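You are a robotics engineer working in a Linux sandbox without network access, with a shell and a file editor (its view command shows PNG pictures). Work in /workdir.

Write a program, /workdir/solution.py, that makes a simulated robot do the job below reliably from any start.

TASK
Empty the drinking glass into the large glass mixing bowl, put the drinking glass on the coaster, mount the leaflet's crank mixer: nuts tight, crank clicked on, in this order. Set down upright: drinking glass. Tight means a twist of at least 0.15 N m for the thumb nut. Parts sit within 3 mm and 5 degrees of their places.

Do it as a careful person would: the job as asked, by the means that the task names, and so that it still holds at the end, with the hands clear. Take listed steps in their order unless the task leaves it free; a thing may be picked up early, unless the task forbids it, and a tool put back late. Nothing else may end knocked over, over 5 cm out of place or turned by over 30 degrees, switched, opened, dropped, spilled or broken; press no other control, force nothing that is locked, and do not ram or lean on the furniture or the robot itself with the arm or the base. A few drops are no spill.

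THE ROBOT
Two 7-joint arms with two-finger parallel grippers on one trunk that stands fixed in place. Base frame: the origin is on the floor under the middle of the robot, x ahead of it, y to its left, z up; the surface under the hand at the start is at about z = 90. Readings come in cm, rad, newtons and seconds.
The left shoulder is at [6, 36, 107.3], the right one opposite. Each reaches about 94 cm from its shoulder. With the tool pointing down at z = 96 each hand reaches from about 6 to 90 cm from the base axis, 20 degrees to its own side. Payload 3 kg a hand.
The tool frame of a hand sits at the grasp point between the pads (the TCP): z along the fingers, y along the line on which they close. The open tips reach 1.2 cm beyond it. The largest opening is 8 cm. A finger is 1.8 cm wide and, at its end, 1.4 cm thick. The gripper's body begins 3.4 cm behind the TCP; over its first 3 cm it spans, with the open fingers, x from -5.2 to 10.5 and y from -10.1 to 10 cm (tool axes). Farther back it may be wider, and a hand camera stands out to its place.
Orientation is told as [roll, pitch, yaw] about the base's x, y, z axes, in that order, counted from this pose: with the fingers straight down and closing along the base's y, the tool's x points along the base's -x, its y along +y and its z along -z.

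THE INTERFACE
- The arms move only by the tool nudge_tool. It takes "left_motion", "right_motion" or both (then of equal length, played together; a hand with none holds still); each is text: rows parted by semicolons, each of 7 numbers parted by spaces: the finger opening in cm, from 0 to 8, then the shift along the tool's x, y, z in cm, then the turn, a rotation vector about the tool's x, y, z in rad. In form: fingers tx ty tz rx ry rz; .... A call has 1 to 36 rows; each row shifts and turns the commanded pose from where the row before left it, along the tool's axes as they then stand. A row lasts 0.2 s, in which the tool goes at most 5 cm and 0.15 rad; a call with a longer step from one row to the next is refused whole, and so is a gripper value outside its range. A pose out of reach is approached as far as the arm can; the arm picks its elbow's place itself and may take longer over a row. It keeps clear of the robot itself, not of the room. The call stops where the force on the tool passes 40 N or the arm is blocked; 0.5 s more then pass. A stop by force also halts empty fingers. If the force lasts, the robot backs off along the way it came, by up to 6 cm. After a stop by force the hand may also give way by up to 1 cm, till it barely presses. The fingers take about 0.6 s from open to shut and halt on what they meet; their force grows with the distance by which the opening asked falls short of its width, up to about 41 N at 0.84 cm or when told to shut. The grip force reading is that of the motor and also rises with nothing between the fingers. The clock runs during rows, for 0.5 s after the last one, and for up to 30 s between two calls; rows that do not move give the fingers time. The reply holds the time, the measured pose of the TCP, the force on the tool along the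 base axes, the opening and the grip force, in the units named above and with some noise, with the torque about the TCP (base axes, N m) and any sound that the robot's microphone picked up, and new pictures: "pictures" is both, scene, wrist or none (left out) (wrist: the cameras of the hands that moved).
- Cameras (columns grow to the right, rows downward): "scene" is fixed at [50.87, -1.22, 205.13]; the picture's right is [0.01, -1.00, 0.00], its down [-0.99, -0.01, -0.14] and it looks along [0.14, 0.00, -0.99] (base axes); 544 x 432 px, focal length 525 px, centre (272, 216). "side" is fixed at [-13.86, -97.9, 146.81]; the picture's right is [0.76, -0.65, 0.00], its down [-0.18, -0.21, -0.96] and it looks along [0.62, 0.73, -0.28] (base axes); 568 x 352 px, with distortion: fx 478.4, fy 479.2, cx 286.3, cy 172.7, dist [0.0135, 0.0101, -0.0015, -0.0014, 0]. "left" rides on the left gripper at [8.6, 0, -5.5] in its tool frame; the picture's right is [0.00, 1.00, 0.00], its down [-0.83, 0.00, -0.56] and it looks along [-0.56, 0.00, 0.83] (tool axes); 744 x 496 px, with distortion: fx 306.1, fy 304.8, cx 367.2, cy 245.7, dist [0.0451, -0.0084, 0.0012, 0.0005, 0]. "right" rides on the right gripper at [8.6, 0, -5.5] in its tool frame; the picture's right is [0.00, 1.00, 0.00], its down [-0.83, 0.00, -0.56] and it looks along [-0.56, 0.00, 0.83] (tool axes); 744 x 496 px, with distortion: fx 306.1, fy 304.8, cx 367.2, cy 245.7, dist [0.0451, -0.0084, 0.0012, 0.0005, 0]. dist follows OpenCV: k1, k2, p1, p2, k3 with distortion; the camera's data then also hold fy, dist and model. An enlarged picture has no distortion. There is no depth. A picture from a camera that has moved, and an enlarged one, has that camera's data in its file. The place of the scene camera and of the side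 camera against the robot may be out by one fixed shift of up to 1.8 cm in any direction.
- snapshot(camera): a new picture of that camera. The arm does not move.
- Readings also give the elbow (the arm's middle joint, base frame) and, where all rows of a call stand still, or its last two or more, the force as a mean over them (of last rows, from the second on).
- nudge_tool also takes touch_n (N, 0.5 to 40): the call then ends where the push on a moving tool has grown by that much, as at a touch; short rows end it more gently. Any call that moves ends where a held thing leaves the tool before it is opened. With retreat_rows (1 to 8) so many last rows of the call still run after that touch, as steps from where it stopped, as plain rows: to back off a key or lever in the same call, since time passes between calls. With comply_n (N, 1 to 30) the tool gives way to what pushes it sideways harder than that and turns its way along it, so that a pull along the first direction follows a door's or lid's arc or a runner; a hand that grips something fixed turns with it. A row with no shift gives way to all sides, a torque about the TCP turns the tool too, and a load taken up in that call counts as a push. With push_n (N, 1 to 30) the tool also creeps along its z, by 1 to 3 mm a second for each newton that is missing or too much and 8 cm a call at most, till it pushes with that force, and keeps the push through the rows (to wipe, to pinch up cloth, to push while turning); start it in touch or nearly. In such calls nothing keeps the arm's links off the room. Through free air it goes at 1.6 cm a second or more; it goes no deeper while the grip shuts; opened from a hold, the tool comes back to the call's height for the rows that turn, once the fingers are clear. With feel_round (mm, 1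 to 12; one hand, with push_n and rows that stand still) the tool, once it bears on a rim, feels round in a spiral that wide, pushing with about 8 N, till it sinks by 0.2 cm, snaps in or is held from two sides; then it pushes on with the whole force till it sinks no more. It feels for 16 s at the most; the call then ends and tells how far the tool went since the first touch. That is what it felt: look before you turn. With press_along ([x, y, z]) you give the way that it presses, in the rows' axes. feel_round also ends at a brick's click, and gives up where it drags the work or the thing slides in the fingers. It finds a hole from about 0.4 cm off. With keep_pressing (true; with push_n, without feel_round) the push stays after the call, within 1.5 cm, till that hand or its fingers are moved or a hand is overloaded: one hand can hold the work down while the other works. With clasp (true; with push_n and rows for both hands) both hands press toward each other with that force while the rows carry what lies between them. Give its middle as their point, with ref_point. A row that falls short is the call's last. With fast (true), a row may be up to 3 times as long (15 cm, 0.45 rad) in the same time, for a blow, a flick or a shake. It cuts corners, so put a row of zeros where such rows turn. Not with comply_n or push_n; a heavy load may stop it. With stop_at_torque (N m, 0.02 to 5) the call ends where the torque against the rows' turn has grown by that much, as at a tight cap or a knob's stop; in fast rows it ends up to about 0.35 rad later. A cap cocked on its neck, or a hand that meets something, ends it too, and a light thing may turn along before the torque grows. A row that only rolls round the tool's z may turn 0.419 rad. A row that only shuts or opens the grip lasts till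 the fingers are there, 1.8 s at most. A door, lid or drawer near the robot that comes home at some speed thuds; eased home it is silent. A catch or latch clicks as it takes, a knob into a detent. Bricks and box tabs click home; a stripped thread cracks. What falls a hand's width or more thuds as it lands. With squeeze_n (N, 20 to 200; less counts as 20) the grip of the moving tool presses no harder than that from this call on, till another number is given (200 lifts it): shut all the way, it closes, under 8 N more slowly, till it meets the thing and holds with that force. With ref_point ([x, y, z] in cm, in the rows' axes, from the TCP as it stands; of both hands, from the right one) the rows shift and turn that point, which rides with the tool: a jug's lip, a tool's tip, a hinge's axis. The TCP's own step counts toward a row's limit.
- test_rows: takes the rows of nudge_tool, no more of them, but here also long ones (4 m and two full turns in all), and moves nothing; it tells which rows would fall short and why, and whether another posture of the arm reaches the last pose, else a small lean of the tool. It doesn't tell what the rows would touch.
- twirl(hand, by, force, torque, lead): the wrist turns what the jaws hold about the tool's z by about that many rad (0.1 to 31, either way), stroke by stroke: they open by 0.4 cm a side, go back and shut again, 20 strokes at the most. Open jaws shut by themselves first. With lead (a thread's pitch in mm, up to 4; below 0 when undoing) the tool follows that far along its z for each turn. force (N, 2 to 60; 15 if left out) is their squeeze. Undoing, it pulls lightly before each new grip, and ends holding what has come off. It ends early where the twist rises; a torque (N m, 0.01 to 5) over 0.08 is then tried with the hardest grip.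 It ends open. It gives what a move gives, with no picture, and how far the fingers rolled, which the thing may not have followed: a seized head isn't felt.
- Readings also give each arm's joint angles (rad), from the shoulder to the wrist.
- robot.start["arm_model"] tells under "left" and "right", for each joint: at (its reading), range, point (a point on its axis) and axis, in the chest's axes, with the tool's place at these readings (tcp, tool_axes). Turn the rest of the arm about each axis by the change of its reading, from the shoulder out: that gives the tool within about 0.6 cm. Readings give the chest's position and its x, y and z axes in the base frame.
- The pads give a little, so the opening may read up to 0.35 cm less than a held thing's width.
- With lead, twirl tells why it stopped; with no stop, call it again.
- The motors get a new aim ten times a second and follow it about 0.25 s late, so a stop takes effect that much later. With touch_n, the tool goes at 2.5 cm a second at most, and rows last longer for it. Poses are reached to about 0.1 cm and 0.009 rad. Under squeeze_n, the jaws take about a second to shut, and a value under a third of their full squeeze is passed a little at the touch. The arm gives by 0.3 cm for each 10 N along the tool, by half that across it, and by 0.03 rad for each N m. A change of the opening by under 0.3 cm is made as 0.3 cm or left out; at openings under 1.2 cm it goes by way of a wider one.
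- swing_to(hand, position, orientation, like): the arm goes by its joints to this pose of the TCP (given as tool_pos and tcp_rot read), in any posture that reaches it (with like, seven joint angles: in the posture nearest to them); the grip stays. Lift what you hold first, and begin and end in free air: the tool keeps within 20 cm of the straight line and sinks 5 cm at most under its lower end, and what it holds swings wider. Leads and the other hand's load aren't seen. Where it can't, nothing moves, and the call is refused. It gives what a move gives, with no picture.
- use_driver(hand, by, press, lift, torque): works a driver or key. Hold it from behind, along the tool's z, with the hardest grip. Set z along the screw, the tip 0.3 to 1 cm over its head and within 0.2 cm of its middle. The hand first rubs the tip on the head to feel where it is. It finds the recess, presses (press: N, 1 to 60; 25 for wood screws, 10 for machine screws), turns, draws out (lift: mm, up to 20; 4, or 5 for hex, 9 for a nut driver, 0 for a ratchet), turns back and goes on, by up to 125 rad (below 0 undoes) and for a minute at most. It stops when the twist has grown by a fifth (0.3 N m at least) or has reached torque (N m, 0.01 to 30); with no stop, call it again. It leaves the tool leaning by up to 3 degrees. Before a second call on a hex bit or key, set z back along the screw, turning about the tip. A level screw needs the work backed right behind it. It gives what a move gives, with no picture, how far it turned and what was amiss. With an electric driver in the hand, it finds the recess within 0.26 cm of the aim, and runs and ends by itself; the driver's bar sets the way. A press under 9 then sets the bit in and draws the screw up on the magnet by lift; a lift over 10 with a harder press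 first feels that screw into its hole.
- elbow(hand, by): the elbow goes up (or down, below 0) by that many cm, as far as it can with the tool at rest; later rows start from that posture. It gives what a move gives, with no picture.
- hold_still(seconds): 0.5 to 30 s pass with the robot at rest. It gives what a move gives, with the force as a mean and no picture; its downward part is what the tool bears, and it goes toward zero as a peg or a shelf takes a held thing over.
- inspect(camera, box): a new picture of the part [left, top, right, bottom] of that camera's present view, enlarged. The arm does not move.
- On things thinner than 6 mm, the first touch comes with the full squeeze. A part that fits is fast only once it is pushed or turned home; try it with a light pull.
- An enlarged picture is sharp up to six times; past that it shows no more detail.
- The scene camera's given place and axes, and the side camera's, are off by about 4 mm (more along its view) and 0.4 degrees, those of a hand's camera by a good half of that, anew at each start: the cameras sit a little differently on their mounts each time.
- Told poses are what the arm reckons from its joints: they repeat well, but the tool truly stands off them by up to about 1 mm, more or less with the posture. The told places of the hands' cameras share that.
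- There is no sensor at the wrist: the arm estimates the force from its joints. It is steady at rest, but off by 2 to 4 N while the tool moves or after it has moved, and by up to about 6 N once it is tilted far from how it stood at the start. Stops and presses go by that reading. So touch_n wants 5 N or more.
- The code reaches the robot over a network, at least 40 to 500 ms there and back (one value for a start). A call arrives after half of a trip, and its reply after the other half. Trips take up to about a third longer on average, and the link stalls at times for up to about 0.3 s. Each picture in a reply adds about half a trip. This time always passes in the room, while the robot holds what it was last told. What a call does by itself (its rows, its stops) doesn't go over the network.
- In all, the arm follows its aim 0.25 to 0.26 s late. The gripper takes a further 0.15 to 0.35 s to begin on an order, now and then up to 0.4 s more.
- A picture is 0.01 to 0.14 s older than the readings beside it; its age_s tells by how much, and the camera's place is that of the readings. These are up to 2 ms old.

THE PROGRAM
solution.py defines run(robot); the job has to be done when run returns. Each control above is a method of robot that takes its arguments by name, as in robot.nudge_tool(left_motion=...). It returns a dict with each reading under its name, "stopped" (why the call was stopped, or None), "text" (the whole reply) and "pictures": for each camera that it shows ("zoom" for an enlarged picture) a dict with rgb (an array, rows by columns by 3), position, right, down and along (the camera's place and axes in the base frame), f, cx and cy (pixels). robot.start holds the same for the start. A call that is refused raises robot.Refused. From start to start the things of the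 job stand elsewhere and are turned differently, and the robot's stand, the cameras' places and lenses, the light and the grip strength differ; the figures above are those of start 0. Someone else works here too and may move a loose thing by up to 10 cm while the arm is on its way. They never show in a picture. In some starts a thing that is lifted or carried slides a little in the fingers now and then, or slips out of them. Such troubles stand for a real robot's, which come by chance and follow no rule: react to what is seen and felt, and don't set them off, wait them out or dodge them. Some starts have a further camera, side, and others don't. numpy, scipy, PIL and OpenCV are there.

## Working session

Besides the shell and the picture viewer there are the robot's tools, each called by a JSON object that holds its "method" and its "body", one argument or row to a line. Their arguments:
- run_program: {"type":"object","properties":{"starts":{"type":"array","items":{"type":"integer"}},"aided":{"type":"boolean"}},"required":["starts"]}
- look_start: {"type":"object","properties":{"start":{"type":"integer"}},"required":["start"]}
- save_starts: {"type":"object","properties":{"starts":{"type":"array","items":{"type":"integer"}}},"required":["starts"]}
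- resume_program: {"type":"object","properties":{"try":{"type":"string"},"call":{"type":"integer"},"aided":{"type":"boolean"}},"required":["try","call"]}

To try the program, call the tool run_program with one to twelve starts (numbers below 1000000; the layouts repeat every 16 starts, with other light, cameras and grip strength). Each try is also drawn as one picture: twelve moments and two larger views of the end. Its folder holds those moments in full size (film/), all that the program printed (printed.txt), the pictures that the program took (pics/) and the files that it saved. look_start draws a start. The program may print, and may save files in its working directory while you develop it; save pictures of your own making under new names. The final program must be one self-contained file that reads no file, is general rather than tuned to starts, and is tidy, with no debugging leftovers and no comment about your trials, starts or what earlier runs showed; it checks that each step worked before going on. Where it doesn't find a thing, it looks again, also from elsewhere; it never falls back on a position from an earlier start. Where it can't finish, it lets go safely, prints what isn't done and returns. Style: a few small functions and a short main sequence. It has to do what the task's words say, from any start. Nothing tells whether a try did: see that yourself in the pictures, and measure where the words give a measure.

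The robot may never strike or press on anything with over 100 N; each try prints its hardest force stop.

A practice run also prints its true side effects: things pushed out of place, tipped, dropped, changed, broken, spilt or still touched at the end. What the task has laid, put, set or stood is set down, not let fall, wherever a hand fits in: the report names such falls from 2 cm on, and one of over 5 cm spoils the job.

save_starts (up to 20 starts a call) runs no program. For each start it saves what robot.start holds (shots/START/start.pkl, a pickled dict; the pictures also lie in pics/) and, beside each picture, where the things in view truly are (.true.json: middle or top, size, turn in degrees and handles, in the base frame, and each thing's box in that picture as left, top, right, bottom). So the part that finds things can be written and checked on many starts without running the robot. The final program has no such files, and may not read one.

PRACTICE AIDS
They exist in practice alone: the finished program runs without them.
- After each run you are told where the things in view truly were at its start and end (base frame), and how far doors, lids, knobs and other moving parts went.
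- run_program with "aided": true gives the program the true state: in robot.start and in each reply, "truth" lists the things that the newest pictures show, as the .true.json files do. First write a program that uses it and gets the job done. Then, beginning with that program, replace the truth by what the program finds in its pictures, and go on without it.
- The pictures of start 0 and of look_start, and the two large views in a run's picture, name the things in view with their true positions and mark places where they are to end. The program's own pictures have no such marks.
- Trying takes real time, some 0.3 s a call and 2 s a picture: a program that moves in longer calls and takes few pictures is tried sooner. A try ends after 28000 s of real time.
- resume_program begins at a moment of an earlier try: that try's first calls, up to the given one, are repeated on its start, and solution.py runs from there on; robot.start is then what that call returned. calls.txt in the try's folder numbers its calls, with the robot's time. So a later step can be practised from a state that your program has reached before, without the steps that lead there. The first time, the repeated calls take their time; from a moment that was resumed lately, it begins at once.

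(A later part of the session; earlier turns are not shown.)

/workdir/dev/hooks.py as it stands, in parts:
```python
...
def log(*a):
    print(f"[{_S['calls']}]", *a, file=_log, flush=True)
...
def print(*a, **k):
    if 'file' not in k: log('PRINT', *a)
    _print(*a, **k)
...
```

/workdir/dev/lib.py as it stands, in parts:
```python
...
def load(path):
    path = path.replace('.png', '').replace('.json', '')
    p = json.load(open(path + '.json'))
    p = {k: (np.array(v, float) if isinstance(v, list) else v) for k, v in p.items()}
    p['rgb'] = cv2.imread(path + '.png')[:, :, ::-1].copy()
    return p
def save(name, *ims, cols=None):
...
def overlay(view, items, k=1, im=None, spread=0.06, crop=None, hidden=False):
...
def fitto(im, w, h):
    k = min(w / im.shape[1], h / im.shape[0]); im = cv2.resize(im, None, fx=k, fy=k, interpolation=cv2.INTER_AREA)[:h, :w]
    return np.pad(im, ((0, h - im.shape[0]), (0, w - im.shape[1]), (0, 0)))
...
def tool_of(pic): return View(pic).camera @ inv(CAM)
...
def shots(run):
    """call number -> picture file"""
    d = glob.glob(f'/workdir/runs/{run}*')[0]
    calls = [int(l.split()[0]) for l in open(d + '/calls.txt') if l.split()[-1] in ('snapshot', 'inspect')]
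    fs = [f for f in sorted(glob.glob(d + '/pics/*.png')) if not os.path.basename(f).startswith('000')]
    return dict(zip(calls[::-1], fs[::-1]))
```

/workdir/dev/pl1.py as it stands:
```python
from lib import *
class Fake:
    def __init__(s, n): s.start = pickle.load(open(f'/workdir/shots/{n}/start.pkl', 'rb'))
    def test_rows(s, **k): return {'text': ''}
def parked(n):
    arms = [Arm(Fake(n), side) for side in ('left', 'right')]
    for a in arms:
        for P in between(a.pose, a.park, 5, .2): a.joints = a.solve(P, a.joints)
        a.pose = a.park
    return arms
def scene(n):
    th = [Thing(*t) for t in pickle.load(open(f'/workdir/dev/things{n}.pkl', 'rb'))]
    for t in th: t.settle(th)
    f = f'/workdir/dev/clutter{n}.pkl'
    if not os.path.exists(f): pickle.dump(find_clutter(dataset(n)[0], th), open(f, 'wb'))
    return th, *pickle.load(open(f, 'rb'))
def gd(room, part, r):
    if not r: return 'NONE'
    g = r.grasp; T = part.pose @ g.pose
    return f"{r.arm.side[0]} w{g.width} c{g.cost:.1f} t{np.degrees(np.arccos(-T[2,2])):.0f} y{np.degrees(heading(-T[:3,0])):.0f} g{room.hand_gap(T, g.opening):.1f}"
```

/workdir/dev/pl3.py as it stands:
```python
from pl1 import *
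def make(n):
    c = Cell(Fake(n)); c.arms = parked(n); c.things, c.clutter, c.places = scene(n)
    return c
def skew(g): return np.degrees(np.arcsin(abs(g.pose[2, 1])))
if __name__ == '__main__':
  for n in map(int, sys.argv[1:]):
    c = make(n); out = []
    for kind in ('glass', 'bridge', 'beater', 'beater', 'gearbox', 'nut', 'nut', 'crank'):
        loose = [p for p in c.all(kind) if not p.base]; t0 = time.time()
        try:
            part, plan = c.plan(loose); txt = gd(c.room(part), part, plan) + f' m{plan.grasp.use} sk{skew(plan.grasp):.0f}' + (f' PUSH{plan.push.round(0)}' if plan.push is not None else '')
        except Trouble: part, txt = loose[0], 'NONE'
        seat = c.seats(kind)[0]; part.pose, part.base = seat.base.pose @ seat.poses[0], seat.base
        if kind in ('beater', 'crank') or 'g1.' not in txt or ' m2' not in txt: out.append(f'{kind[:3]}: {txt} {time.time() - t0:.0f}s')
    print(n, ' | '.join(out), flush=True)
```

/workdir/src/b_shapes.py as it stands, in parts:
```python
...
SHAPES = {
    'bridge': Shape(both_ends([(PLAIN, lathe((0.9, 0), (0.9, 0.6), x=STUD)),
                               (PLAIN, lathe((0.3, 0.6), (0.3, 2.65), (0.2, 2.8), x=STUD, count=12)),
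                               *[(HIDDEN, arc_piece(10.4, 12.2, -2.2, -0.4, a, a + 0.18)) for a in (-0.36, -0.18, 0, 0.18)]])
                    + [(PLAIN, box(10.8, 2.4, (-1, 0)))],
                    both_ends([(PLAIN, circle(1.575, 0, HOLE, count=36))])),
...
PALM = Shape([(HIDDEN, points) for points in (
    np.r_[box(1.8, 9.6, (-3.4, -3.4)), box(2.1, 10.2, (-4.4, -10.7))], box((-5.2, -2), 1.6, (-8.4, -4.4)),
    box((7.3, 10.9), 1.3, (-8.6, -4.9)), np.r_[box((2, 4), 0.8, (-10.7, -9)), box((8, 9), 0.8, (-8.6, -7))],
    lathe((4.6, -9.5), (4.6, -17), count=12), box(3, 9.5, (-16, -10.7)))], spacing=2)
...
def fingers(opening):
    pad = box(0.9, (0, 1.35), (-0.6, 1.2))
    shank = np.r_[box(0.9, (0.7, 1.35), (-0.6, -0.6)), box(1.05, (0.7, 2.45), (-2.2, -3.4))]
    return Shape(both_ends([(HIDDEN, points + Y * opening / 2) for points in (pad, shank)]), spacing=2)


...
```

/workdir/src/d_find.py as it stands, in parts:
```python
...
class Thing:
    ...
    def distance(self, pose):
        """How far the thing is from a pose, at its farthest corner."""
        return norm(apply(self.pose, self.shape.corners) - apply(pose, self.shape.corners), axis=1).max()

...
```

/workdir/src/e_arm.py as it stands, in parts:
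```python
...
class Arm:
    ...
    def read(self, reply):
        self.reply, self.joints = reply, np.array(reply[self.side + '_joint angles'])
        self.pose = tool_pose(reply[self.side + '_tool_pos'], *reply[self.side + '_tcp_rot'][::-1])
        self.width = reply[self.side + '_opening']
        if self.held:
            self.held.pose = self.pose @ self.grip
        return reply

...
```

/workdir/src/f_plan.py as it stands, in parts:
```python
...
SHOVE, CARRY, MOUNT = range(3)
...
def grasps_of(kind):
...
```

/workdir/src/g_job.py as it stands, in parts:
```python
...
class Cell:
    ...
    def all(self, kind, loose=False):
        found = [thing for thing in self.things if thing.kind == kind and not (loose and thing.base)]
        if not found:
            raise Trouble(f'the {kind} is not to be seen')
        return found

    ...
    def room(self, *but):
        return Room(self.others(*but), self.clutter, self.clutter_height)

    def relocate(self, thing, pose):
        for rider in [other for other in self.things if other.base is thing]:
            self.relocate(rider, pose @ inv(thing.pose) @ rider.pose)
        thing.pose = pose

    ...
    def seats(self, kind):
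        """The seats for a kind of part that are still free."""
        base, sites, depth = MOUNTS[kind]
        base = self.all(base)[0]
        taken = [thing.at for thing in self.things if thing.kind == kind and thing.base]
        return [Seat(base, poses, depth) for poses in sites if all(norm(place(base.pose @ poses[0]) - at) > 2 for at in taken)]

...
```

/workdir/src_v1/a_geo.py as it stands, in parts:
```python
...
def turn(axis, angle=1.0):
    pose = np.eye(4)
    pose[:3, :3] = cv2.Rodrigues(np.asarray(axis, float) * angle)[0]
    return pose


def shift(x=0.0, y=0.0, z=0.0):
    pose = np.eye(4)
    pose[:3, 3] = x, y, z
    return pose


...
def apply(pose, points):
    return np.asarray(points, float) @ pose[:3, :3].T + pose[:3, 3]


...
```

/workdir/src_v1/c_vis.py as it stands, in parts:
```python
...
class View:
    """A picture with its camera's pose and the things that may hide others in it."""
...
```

View /workdir/pics/m.png

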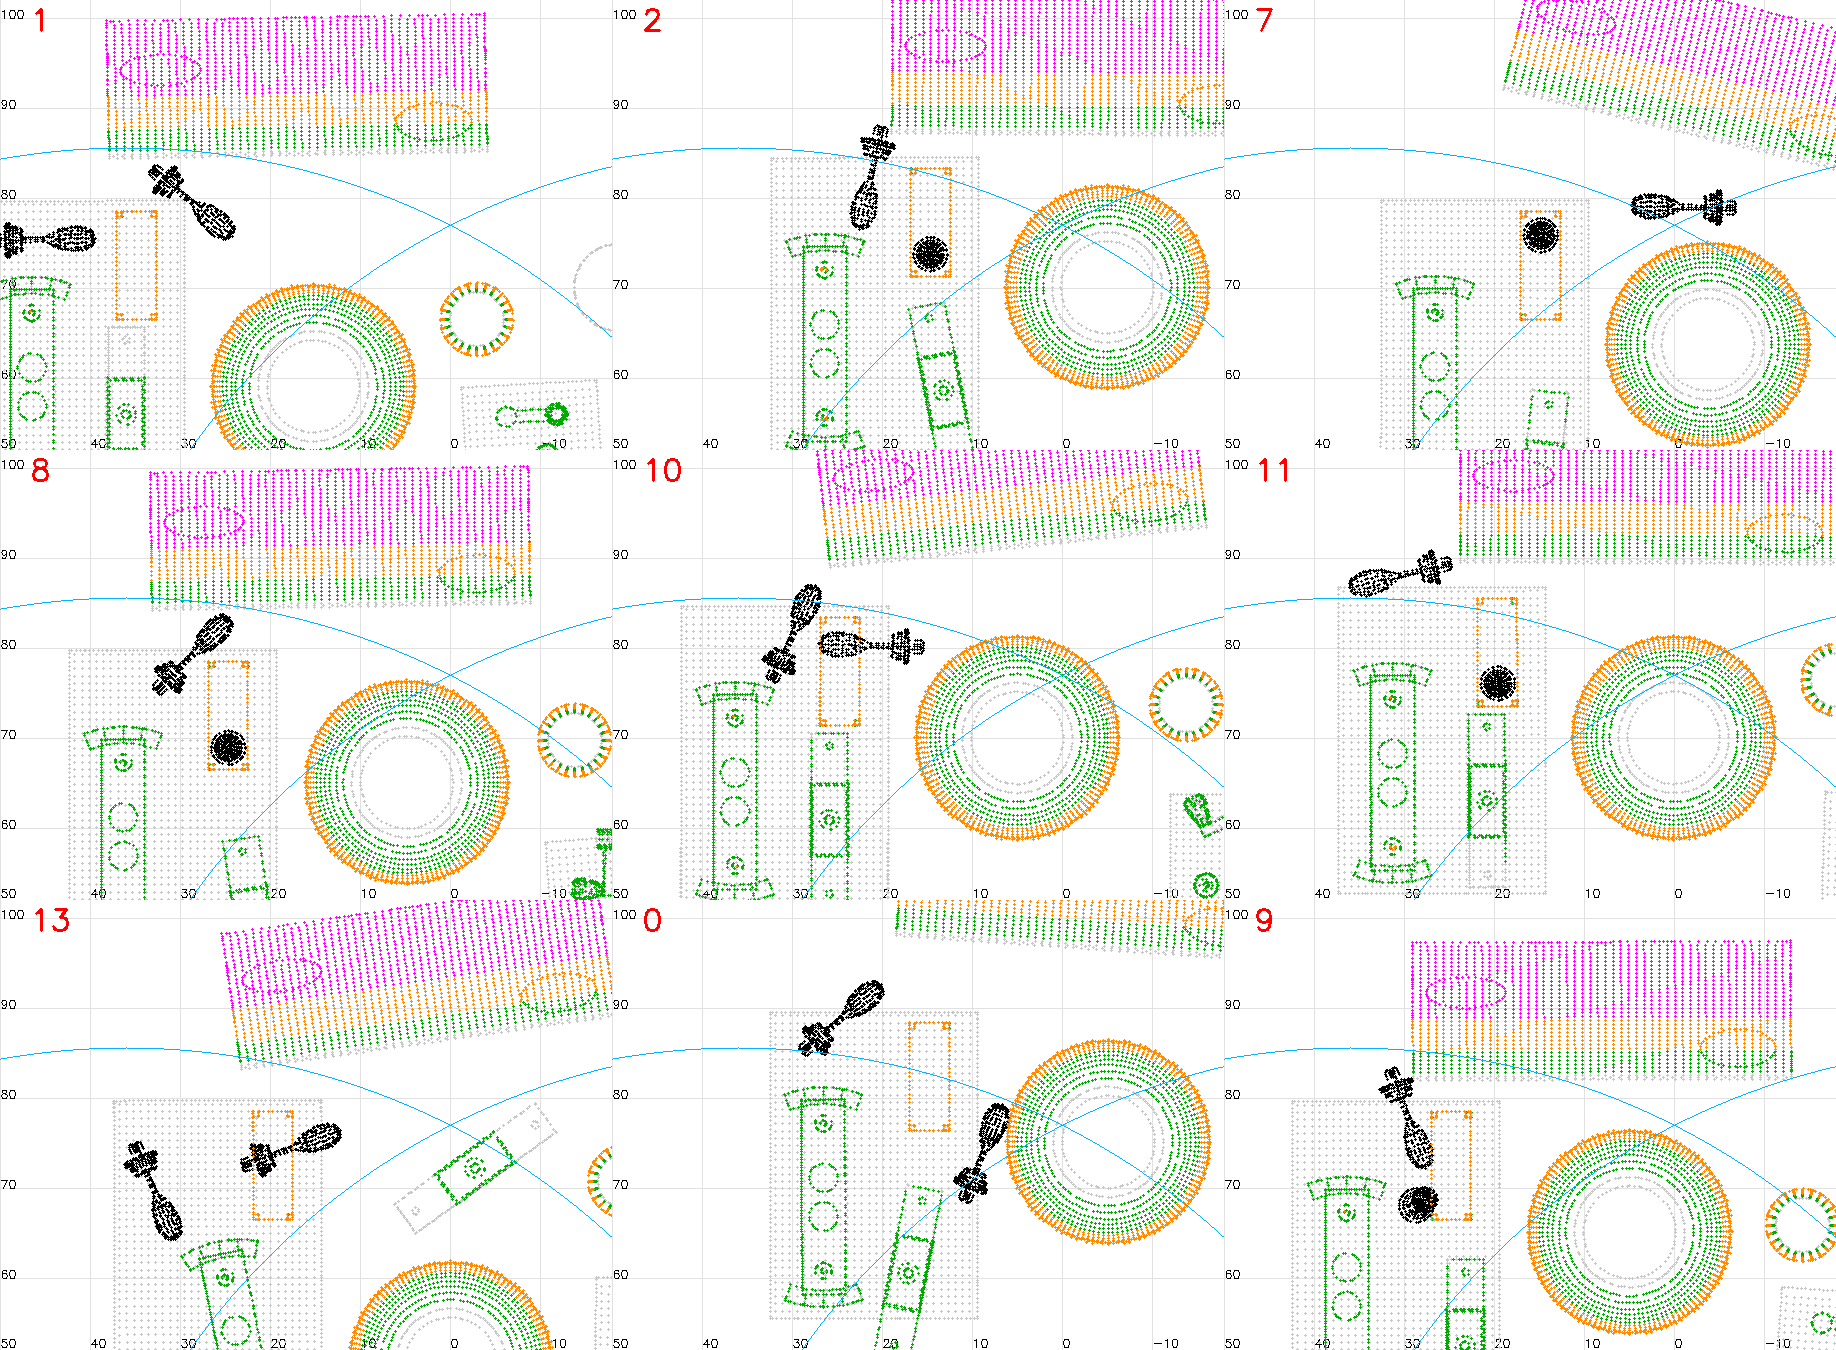

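```bash
cd /workdir/dev; cat > t1.py <<'EOF'
from pl3 import *
import collections
for kind in ('beater','crank','nut','gearbox','bridge'):
    sh = SHAPES[kind]; D = collections.defaultdict(list)
    for g in grasps_of(kind)[::3]:
        d = min(fingers(g.opening).distance(apply(inv(g.pose @ shift(z=-b)), sh.edges[:, :3]), 1) for b in (0, 1, 2))
        p = PALM.distance(apply(inv(g.pose), sh.edges[:, :3]), 1)
        lean = round(np.degrees(np.arccos(-g.pose[2,2]))) if g.use == MOUNT else 0
        D[g.use, g.width, lean].append(min(d, p))
    for k, v in D.items(): print(kind, k, len(v), np.percentile(v, [0, 25, 50, 75, 100]).round(2))
EOF
cat > t2.py <<'EOF'
from pl3 import *
for n in map(int, sys.argv[1:]):
    c = make(n)
    for kind in ('glass', 'bridge', 'beater'):
        loose = [p for p in c.all(kind) if not p.base]
        part, plan = c.plan(loose)
        seat = c.seats(kind)[0]; part.pose, part.base = seat.base.pose @ seat.poses[0], seat.base
    bowl = c.all('bowl')[0]; P = bowl.pose
    for r in (4.2, 8):
      for a in (120, 150, 180, 210, 240, 270, 300):
        c.relocate(bowl, shift(r * cos(radians(a)), r * sin(radians(a))) @ P); t0 = time.time()
        try:
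            part, plan = c.plan(c.all('beater', True)); txt = gd(c.room(part), part, plan) + f' m{plan.grasp.use} sk{skew(plan.grasp):.0f}' + (f' PUSH{plan.push.round(0)}' if plan.push is not None else '')
        except Trouble: txt = 'NONE'
        print(n, r, a, txt, f'{time.time() - t0:.0f}s', flush=True)
EOF
export OMP_NUM_THREADS=1; (python t2.py 7 > o1.txt 2>&1 &); python t1.py; python t2.py 10; cat o1.txt
```

```text
beater (2, 1.4, 0) 8 [0.35 0.35 0.35 0.35 0.35]
beater (2, 1.4, 10) 16 [0.34 0.34 0.34 0.34 0.34]
beater (2, 1.4, 20) 16 [0.26 0.26 0.26 0.26 0.26]
beater (2, 1.4, 40) 16 [0.09 0.09 0.09 0.09 0.09]
beater (2, 1.4, 55) 16 [0.1 0.1 0.1 0.1 0.1]
beater (2, 1.4, 65) 16 [0.08 0.08 0.08 0.08 0.08]
beater (2, 1.4, 72) 16 [0.06 0.06 0.06 0.06 0.06]
beater (1, 3.7, 0) 1134 [-1.57  0.6   0.61  0.64  0.65]
beater (1, 1.4, 0) 340 [-1.16 -0.46 -0.24 -0.17  0.2 ]
beater (1, 0.5, 0) 100 [-0.06 -0.02  0.03  0.2   0.35]
beater (1, 1.8, 0) 158 [-0.49 -0.12  0.06  0.13  0.24]
beater (1, 2.7, 0) 680 [-1.56  0.65  0.9   0.9   1.  ]
beater (0, 2.7, 0) 2267 [-1.21  0.29  0.58  0.98  1.  ]
crank (2, 2.2, 0) 1 [0.8 0.8 0.8 0.8 0.8]
crank (1, 2.35, 0) 120 [-0.08  0.77  0.78  0.78  0.78]
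crank (1, 1.1, 0) 136 [-0.7  -0.05  0.15  0.43  0.6 ]
crank (1, 1.9, 0) 136 [-1.09  0.54  0.63  0.8   0.8 ]
crank (1, 4.6, 0) 136 [-1.04  0.51  0.7   0.8   0.8 ]
nut (2, 2.65, 0) 12 [0.64 0.64 0.64 0.64 0.64]
nut (2, 2.65, 30) 24 [0.64 0.64 0.64 0.64 0.64]
nut (2, 2.65, 10) 24 [0.64 0.64 0.64 0.64 0.64]
gearbox (2, 4, 15) 2 [0.79 0.79 0.79 0.79 0.79]
gearbox (2, 1, 20) 24 [0.22 0.22 0.22 0.22 0.22]
bridge (2, 4.8, 20) 6 [-0.01  0.01  0.07  0.27  0.33]
10 4.2 120 NONE 10s
10 4.2 150 NONE 11s
10 4.2 180 NONE 9s
10 4.2 210 NONE 9s
10 4.2 240 NONE 11s
10 4.2 270 NONE 10s
10 4.2 300 NONE 8s
10 8 120 NONE 7s
10 8 150 NONE 8s
10 8 180 l w3.7 c0.5 t13 y80 g0.5 m1 sk10 PUSH[ 5. -0.  0.] 6s
10 8 210 l w3.7 c0.3 t7 y78 g0.5 m1 sk10 4s
10 8 240 l w3.7 c0.3 t7 y78 g0.5 m1 sk10 4s
10 8 270 l w1.4 c0.7 t10 y100 g0.8 m1 sk12 PUSH[ 5. -0.  0.] 10s
10 8 300 NONE 13s
7 4.2 120 r w3.7 c0.7 t29 y-66 g0.6 m1 sk20 2s
7 4.2 150 r w1.8 c0.7 t8 y179 g1.2 m1 sk90 1s
7 4.2 180 r w1.8 c0.7 t8 y179 g1.5 m1 sk90 1s
7 4.2 210 l w2.7 c0.8 t10 y80 g1.2 m1 sk9 2s
7 4.2 240 l w2.7 c0.8 t17 y80 g1.5 m1 sk9 1s
7 4.2 270 l w2.7 c0.6 t24 y89 g0.9 m1 sk0 1s
7 4.2 300 NONE 7s
7 8 120 r w1.4 c0.7 t21 y94 g0.4 m2 sk0 0s
7 8 150 r w1.4 c0.7 t21 y94 g0.4 m2 sk0 0s
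7 8 180 l w3.7 c0.3 t17 y-81 g1.1 m1 sk10 1s
7 8 210 l w3.7 c0.3 t24 y89 g1.1 m1 sk0 1s
7 8 240 l w2.7 c0.6 t10 y89 g1.5 m1 sk0 1s
7 8 270 l w2.7 c0.6 t10 y89 g1.5 m1 sk0 0s
7 8 300 l w2.7 c0.8 t10 y-100 g1.0 m1 sk9 1s
```

```bash
cd /workdir/dev; cat > rep.py <<'EOF'
"""Replay harness: views and logged estimates of earlier runs."""
from lib import *
import re
MID = {'glass': (0, 0, 5.4), 'bowl': (0, 0, 5.15), 'coaster': (0, 0, .3), 'bridge': (0, 0, .3), 'beater': (0, 0, -3.8), 'gearbox': (0, 0, 2.35), 'nut': (0, 0, .8), 'crank': (2.85, 0, 2.3)}
def vec(s): return np.array([float(v) for v in s.split()])
class Run:
    def __init__(s, name):
        s.dir = glob.glob(f'/workdir/runs/{name}')[0]; s.shots = shots(name); s.rec = []
        s.C = {a['side']: a['correction'] for a in pickle.load(open(s.dir + '/state_01.pkl', 'rb'))['arms']}
        for l in open(s.dir + '/log.txt'):
            m = re.match(r'\[(\d+)\]\s+(held|meas) (\w+) (.*) at \[(.*?)\] yaw (\S+) tilt (\S+) ERR \[(.*?)\] true yaw (\S+)', l)
            if m:
                at, err, yaw, ty = vec(m[5]), vec(m[8]), float(m[6]), float(m[9])
                n = re.search(r' n(\d) ', m[4]); w = re.search(r' w (\S+)', m[4])
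                P = shift(*at) @ turn(Z, radians(yaw)) @ shift(*-np.array(MID[m[3]]))
                T = shift(*at - err) @ turn(Z, radians(yaw + (ty - yaw + 90) % 180 - 90)) @ shift(*-np.array(MID[m[3]]))
                s.rec.append(dict(call=int(m[1]), how=m[2], kind=m[3], est=P, true=T, err=err, n=int(n[1]) if n else 1, w=float(w[1]) if w else None))
    def view(s, call, w=4.0, load=True):
        f = s.shots[call]; p = load_pic(f); T = tool_of(p); side = 'left' if 'left' in os.path.basename(f) else 'right'
        held = [r for r in s.rec if r['call'] == call and r['how'] == 'held']
        sc = [(fingers(round(held[0]['w'] if held else w, 1)), T)] + [(SHAPES[r['kind']], r['est']) for r in held if load and r['kind'] != 'beater']
        v = View(p, T @ s.C[side] @ inv(T), sc); v.tool = T; return v
    def views(s, r, w=4.0):
        calls = sorted(c for c in s.shots if c <= r['call'])[-r['n']:]
        return [s.view(c, w, r['how'] != 'held') for c in calls]
load_pic = load
EOF
cat > t3.py <<'EOF'
from rep import *
ims = []
for name, call in (('019_start0', 277), ('019_start0', 283), ('019_start0', 679), ('019_start9', 433), ('019_start5', 251), ('019_start5', 812)):
    R = Run(name); r = next(r for r in R.rec if r['call'] == call and r['kind'] == 'gearbox'); v = R.views(r)[-1]
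    im = overlay(v, [(SHAPES['gearbox'], shift(.07, 0, .03) @ r['true'])], k=3, crop=40); ims.append(fitto(im, 640, 640))
save('m', *ims, cols=3)
EOF
python t3.py
```

```text
(no output)
```

View /workdir/pics/m.png

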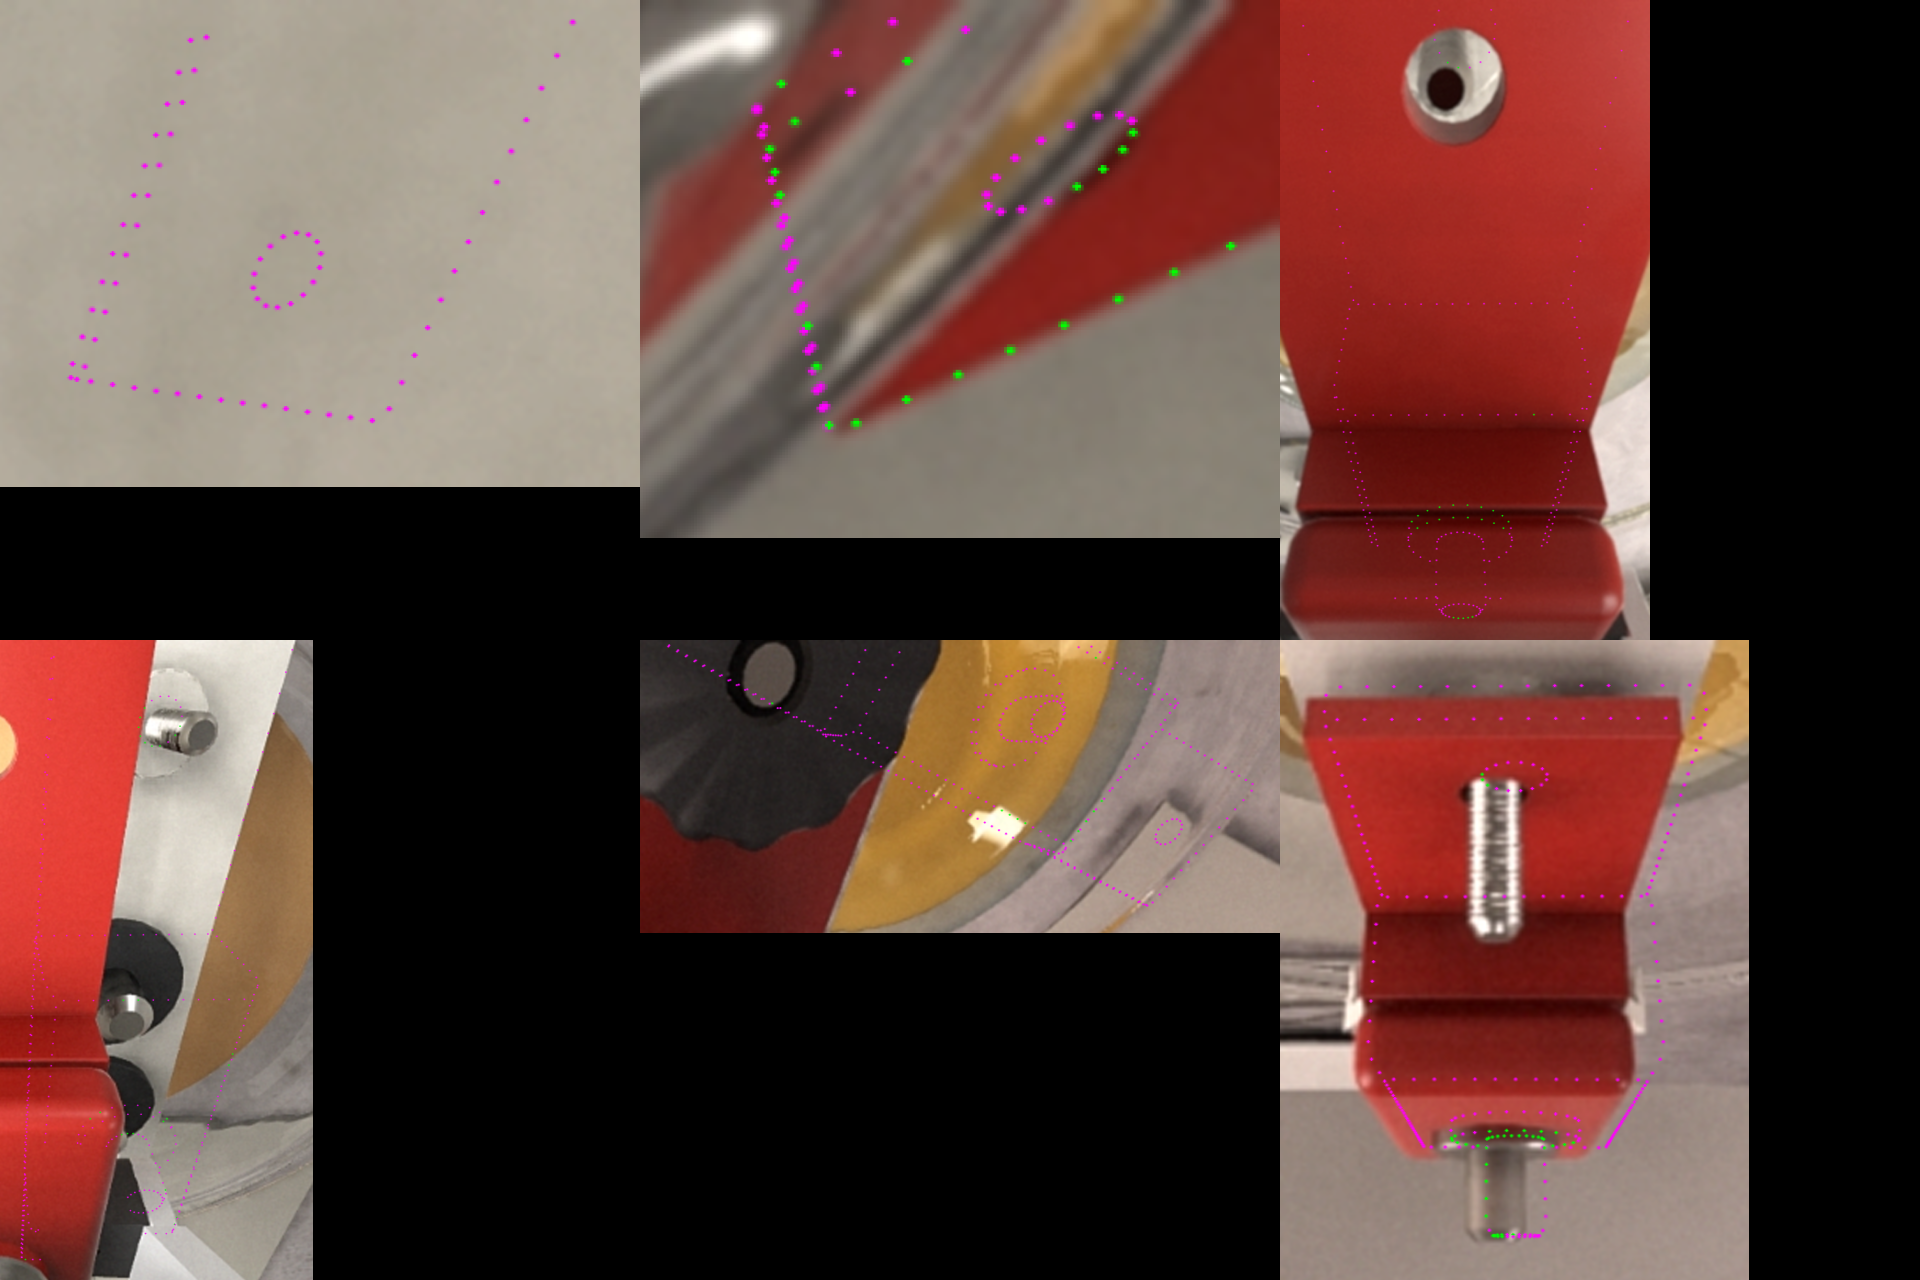

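```bash
cd /workdir; for r in 0 2 5 9; do ls runs/019_start$r/pics/*.png | wc -l; grep -c snapshot runs/019_start$r/calls.txt; done; ls runs/019_start0/pics/*.png | xargs -n1 basename | sed -n '1,14p;190,204p' | tr '\n' ' '; grep snapshot runs/019_start0/calls.txt | head -4; cat runs/019_start0/pics/003*.json | head -c 600
```

```text
288
284
154
150
256
252
240
236
000_left.png 000_right.png 000_scene.png 000_side.png 006_left.png 009_left.png 013_left.png 016_left.png 023_right.png 026_right.png 030_right.png 034_right.png 042_right.png 047_right.png 524_left.png 529_left.png 532_left.png 534_left.png 540_left.png 543_left.png 545_left.png 550_left.png 553_left.png 556_left.png 559_left.png 562_left.png 565_left.png 570_right.png 574_right.png 5 6.3 s snapshot
8 9.5 s snapshot
11 13.7 s snapshot
14 17.7 s snapshotcat: 'runs/019_start0/pics/003*.json': No such file or directory
```

```bash
cd /workdir/dev; python - <<'EOF'
s = open('lib.py').read()
s = s.replace("fs = [f for f in sorted(glob.glob(d + '/pics/*.png')) if not os.path.basename(f).startswith('000')]", "fs = [f for f in sorted(glob.glob(d + '/pics/*.png'), key=lambda f: int(os.path.basename(f).split('_')[0])) if not os.path.basename(f).startswith('000')]")
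open('lib.py', 'w').write(s)
EOF
python t3.py
```

```text
(no output)
```

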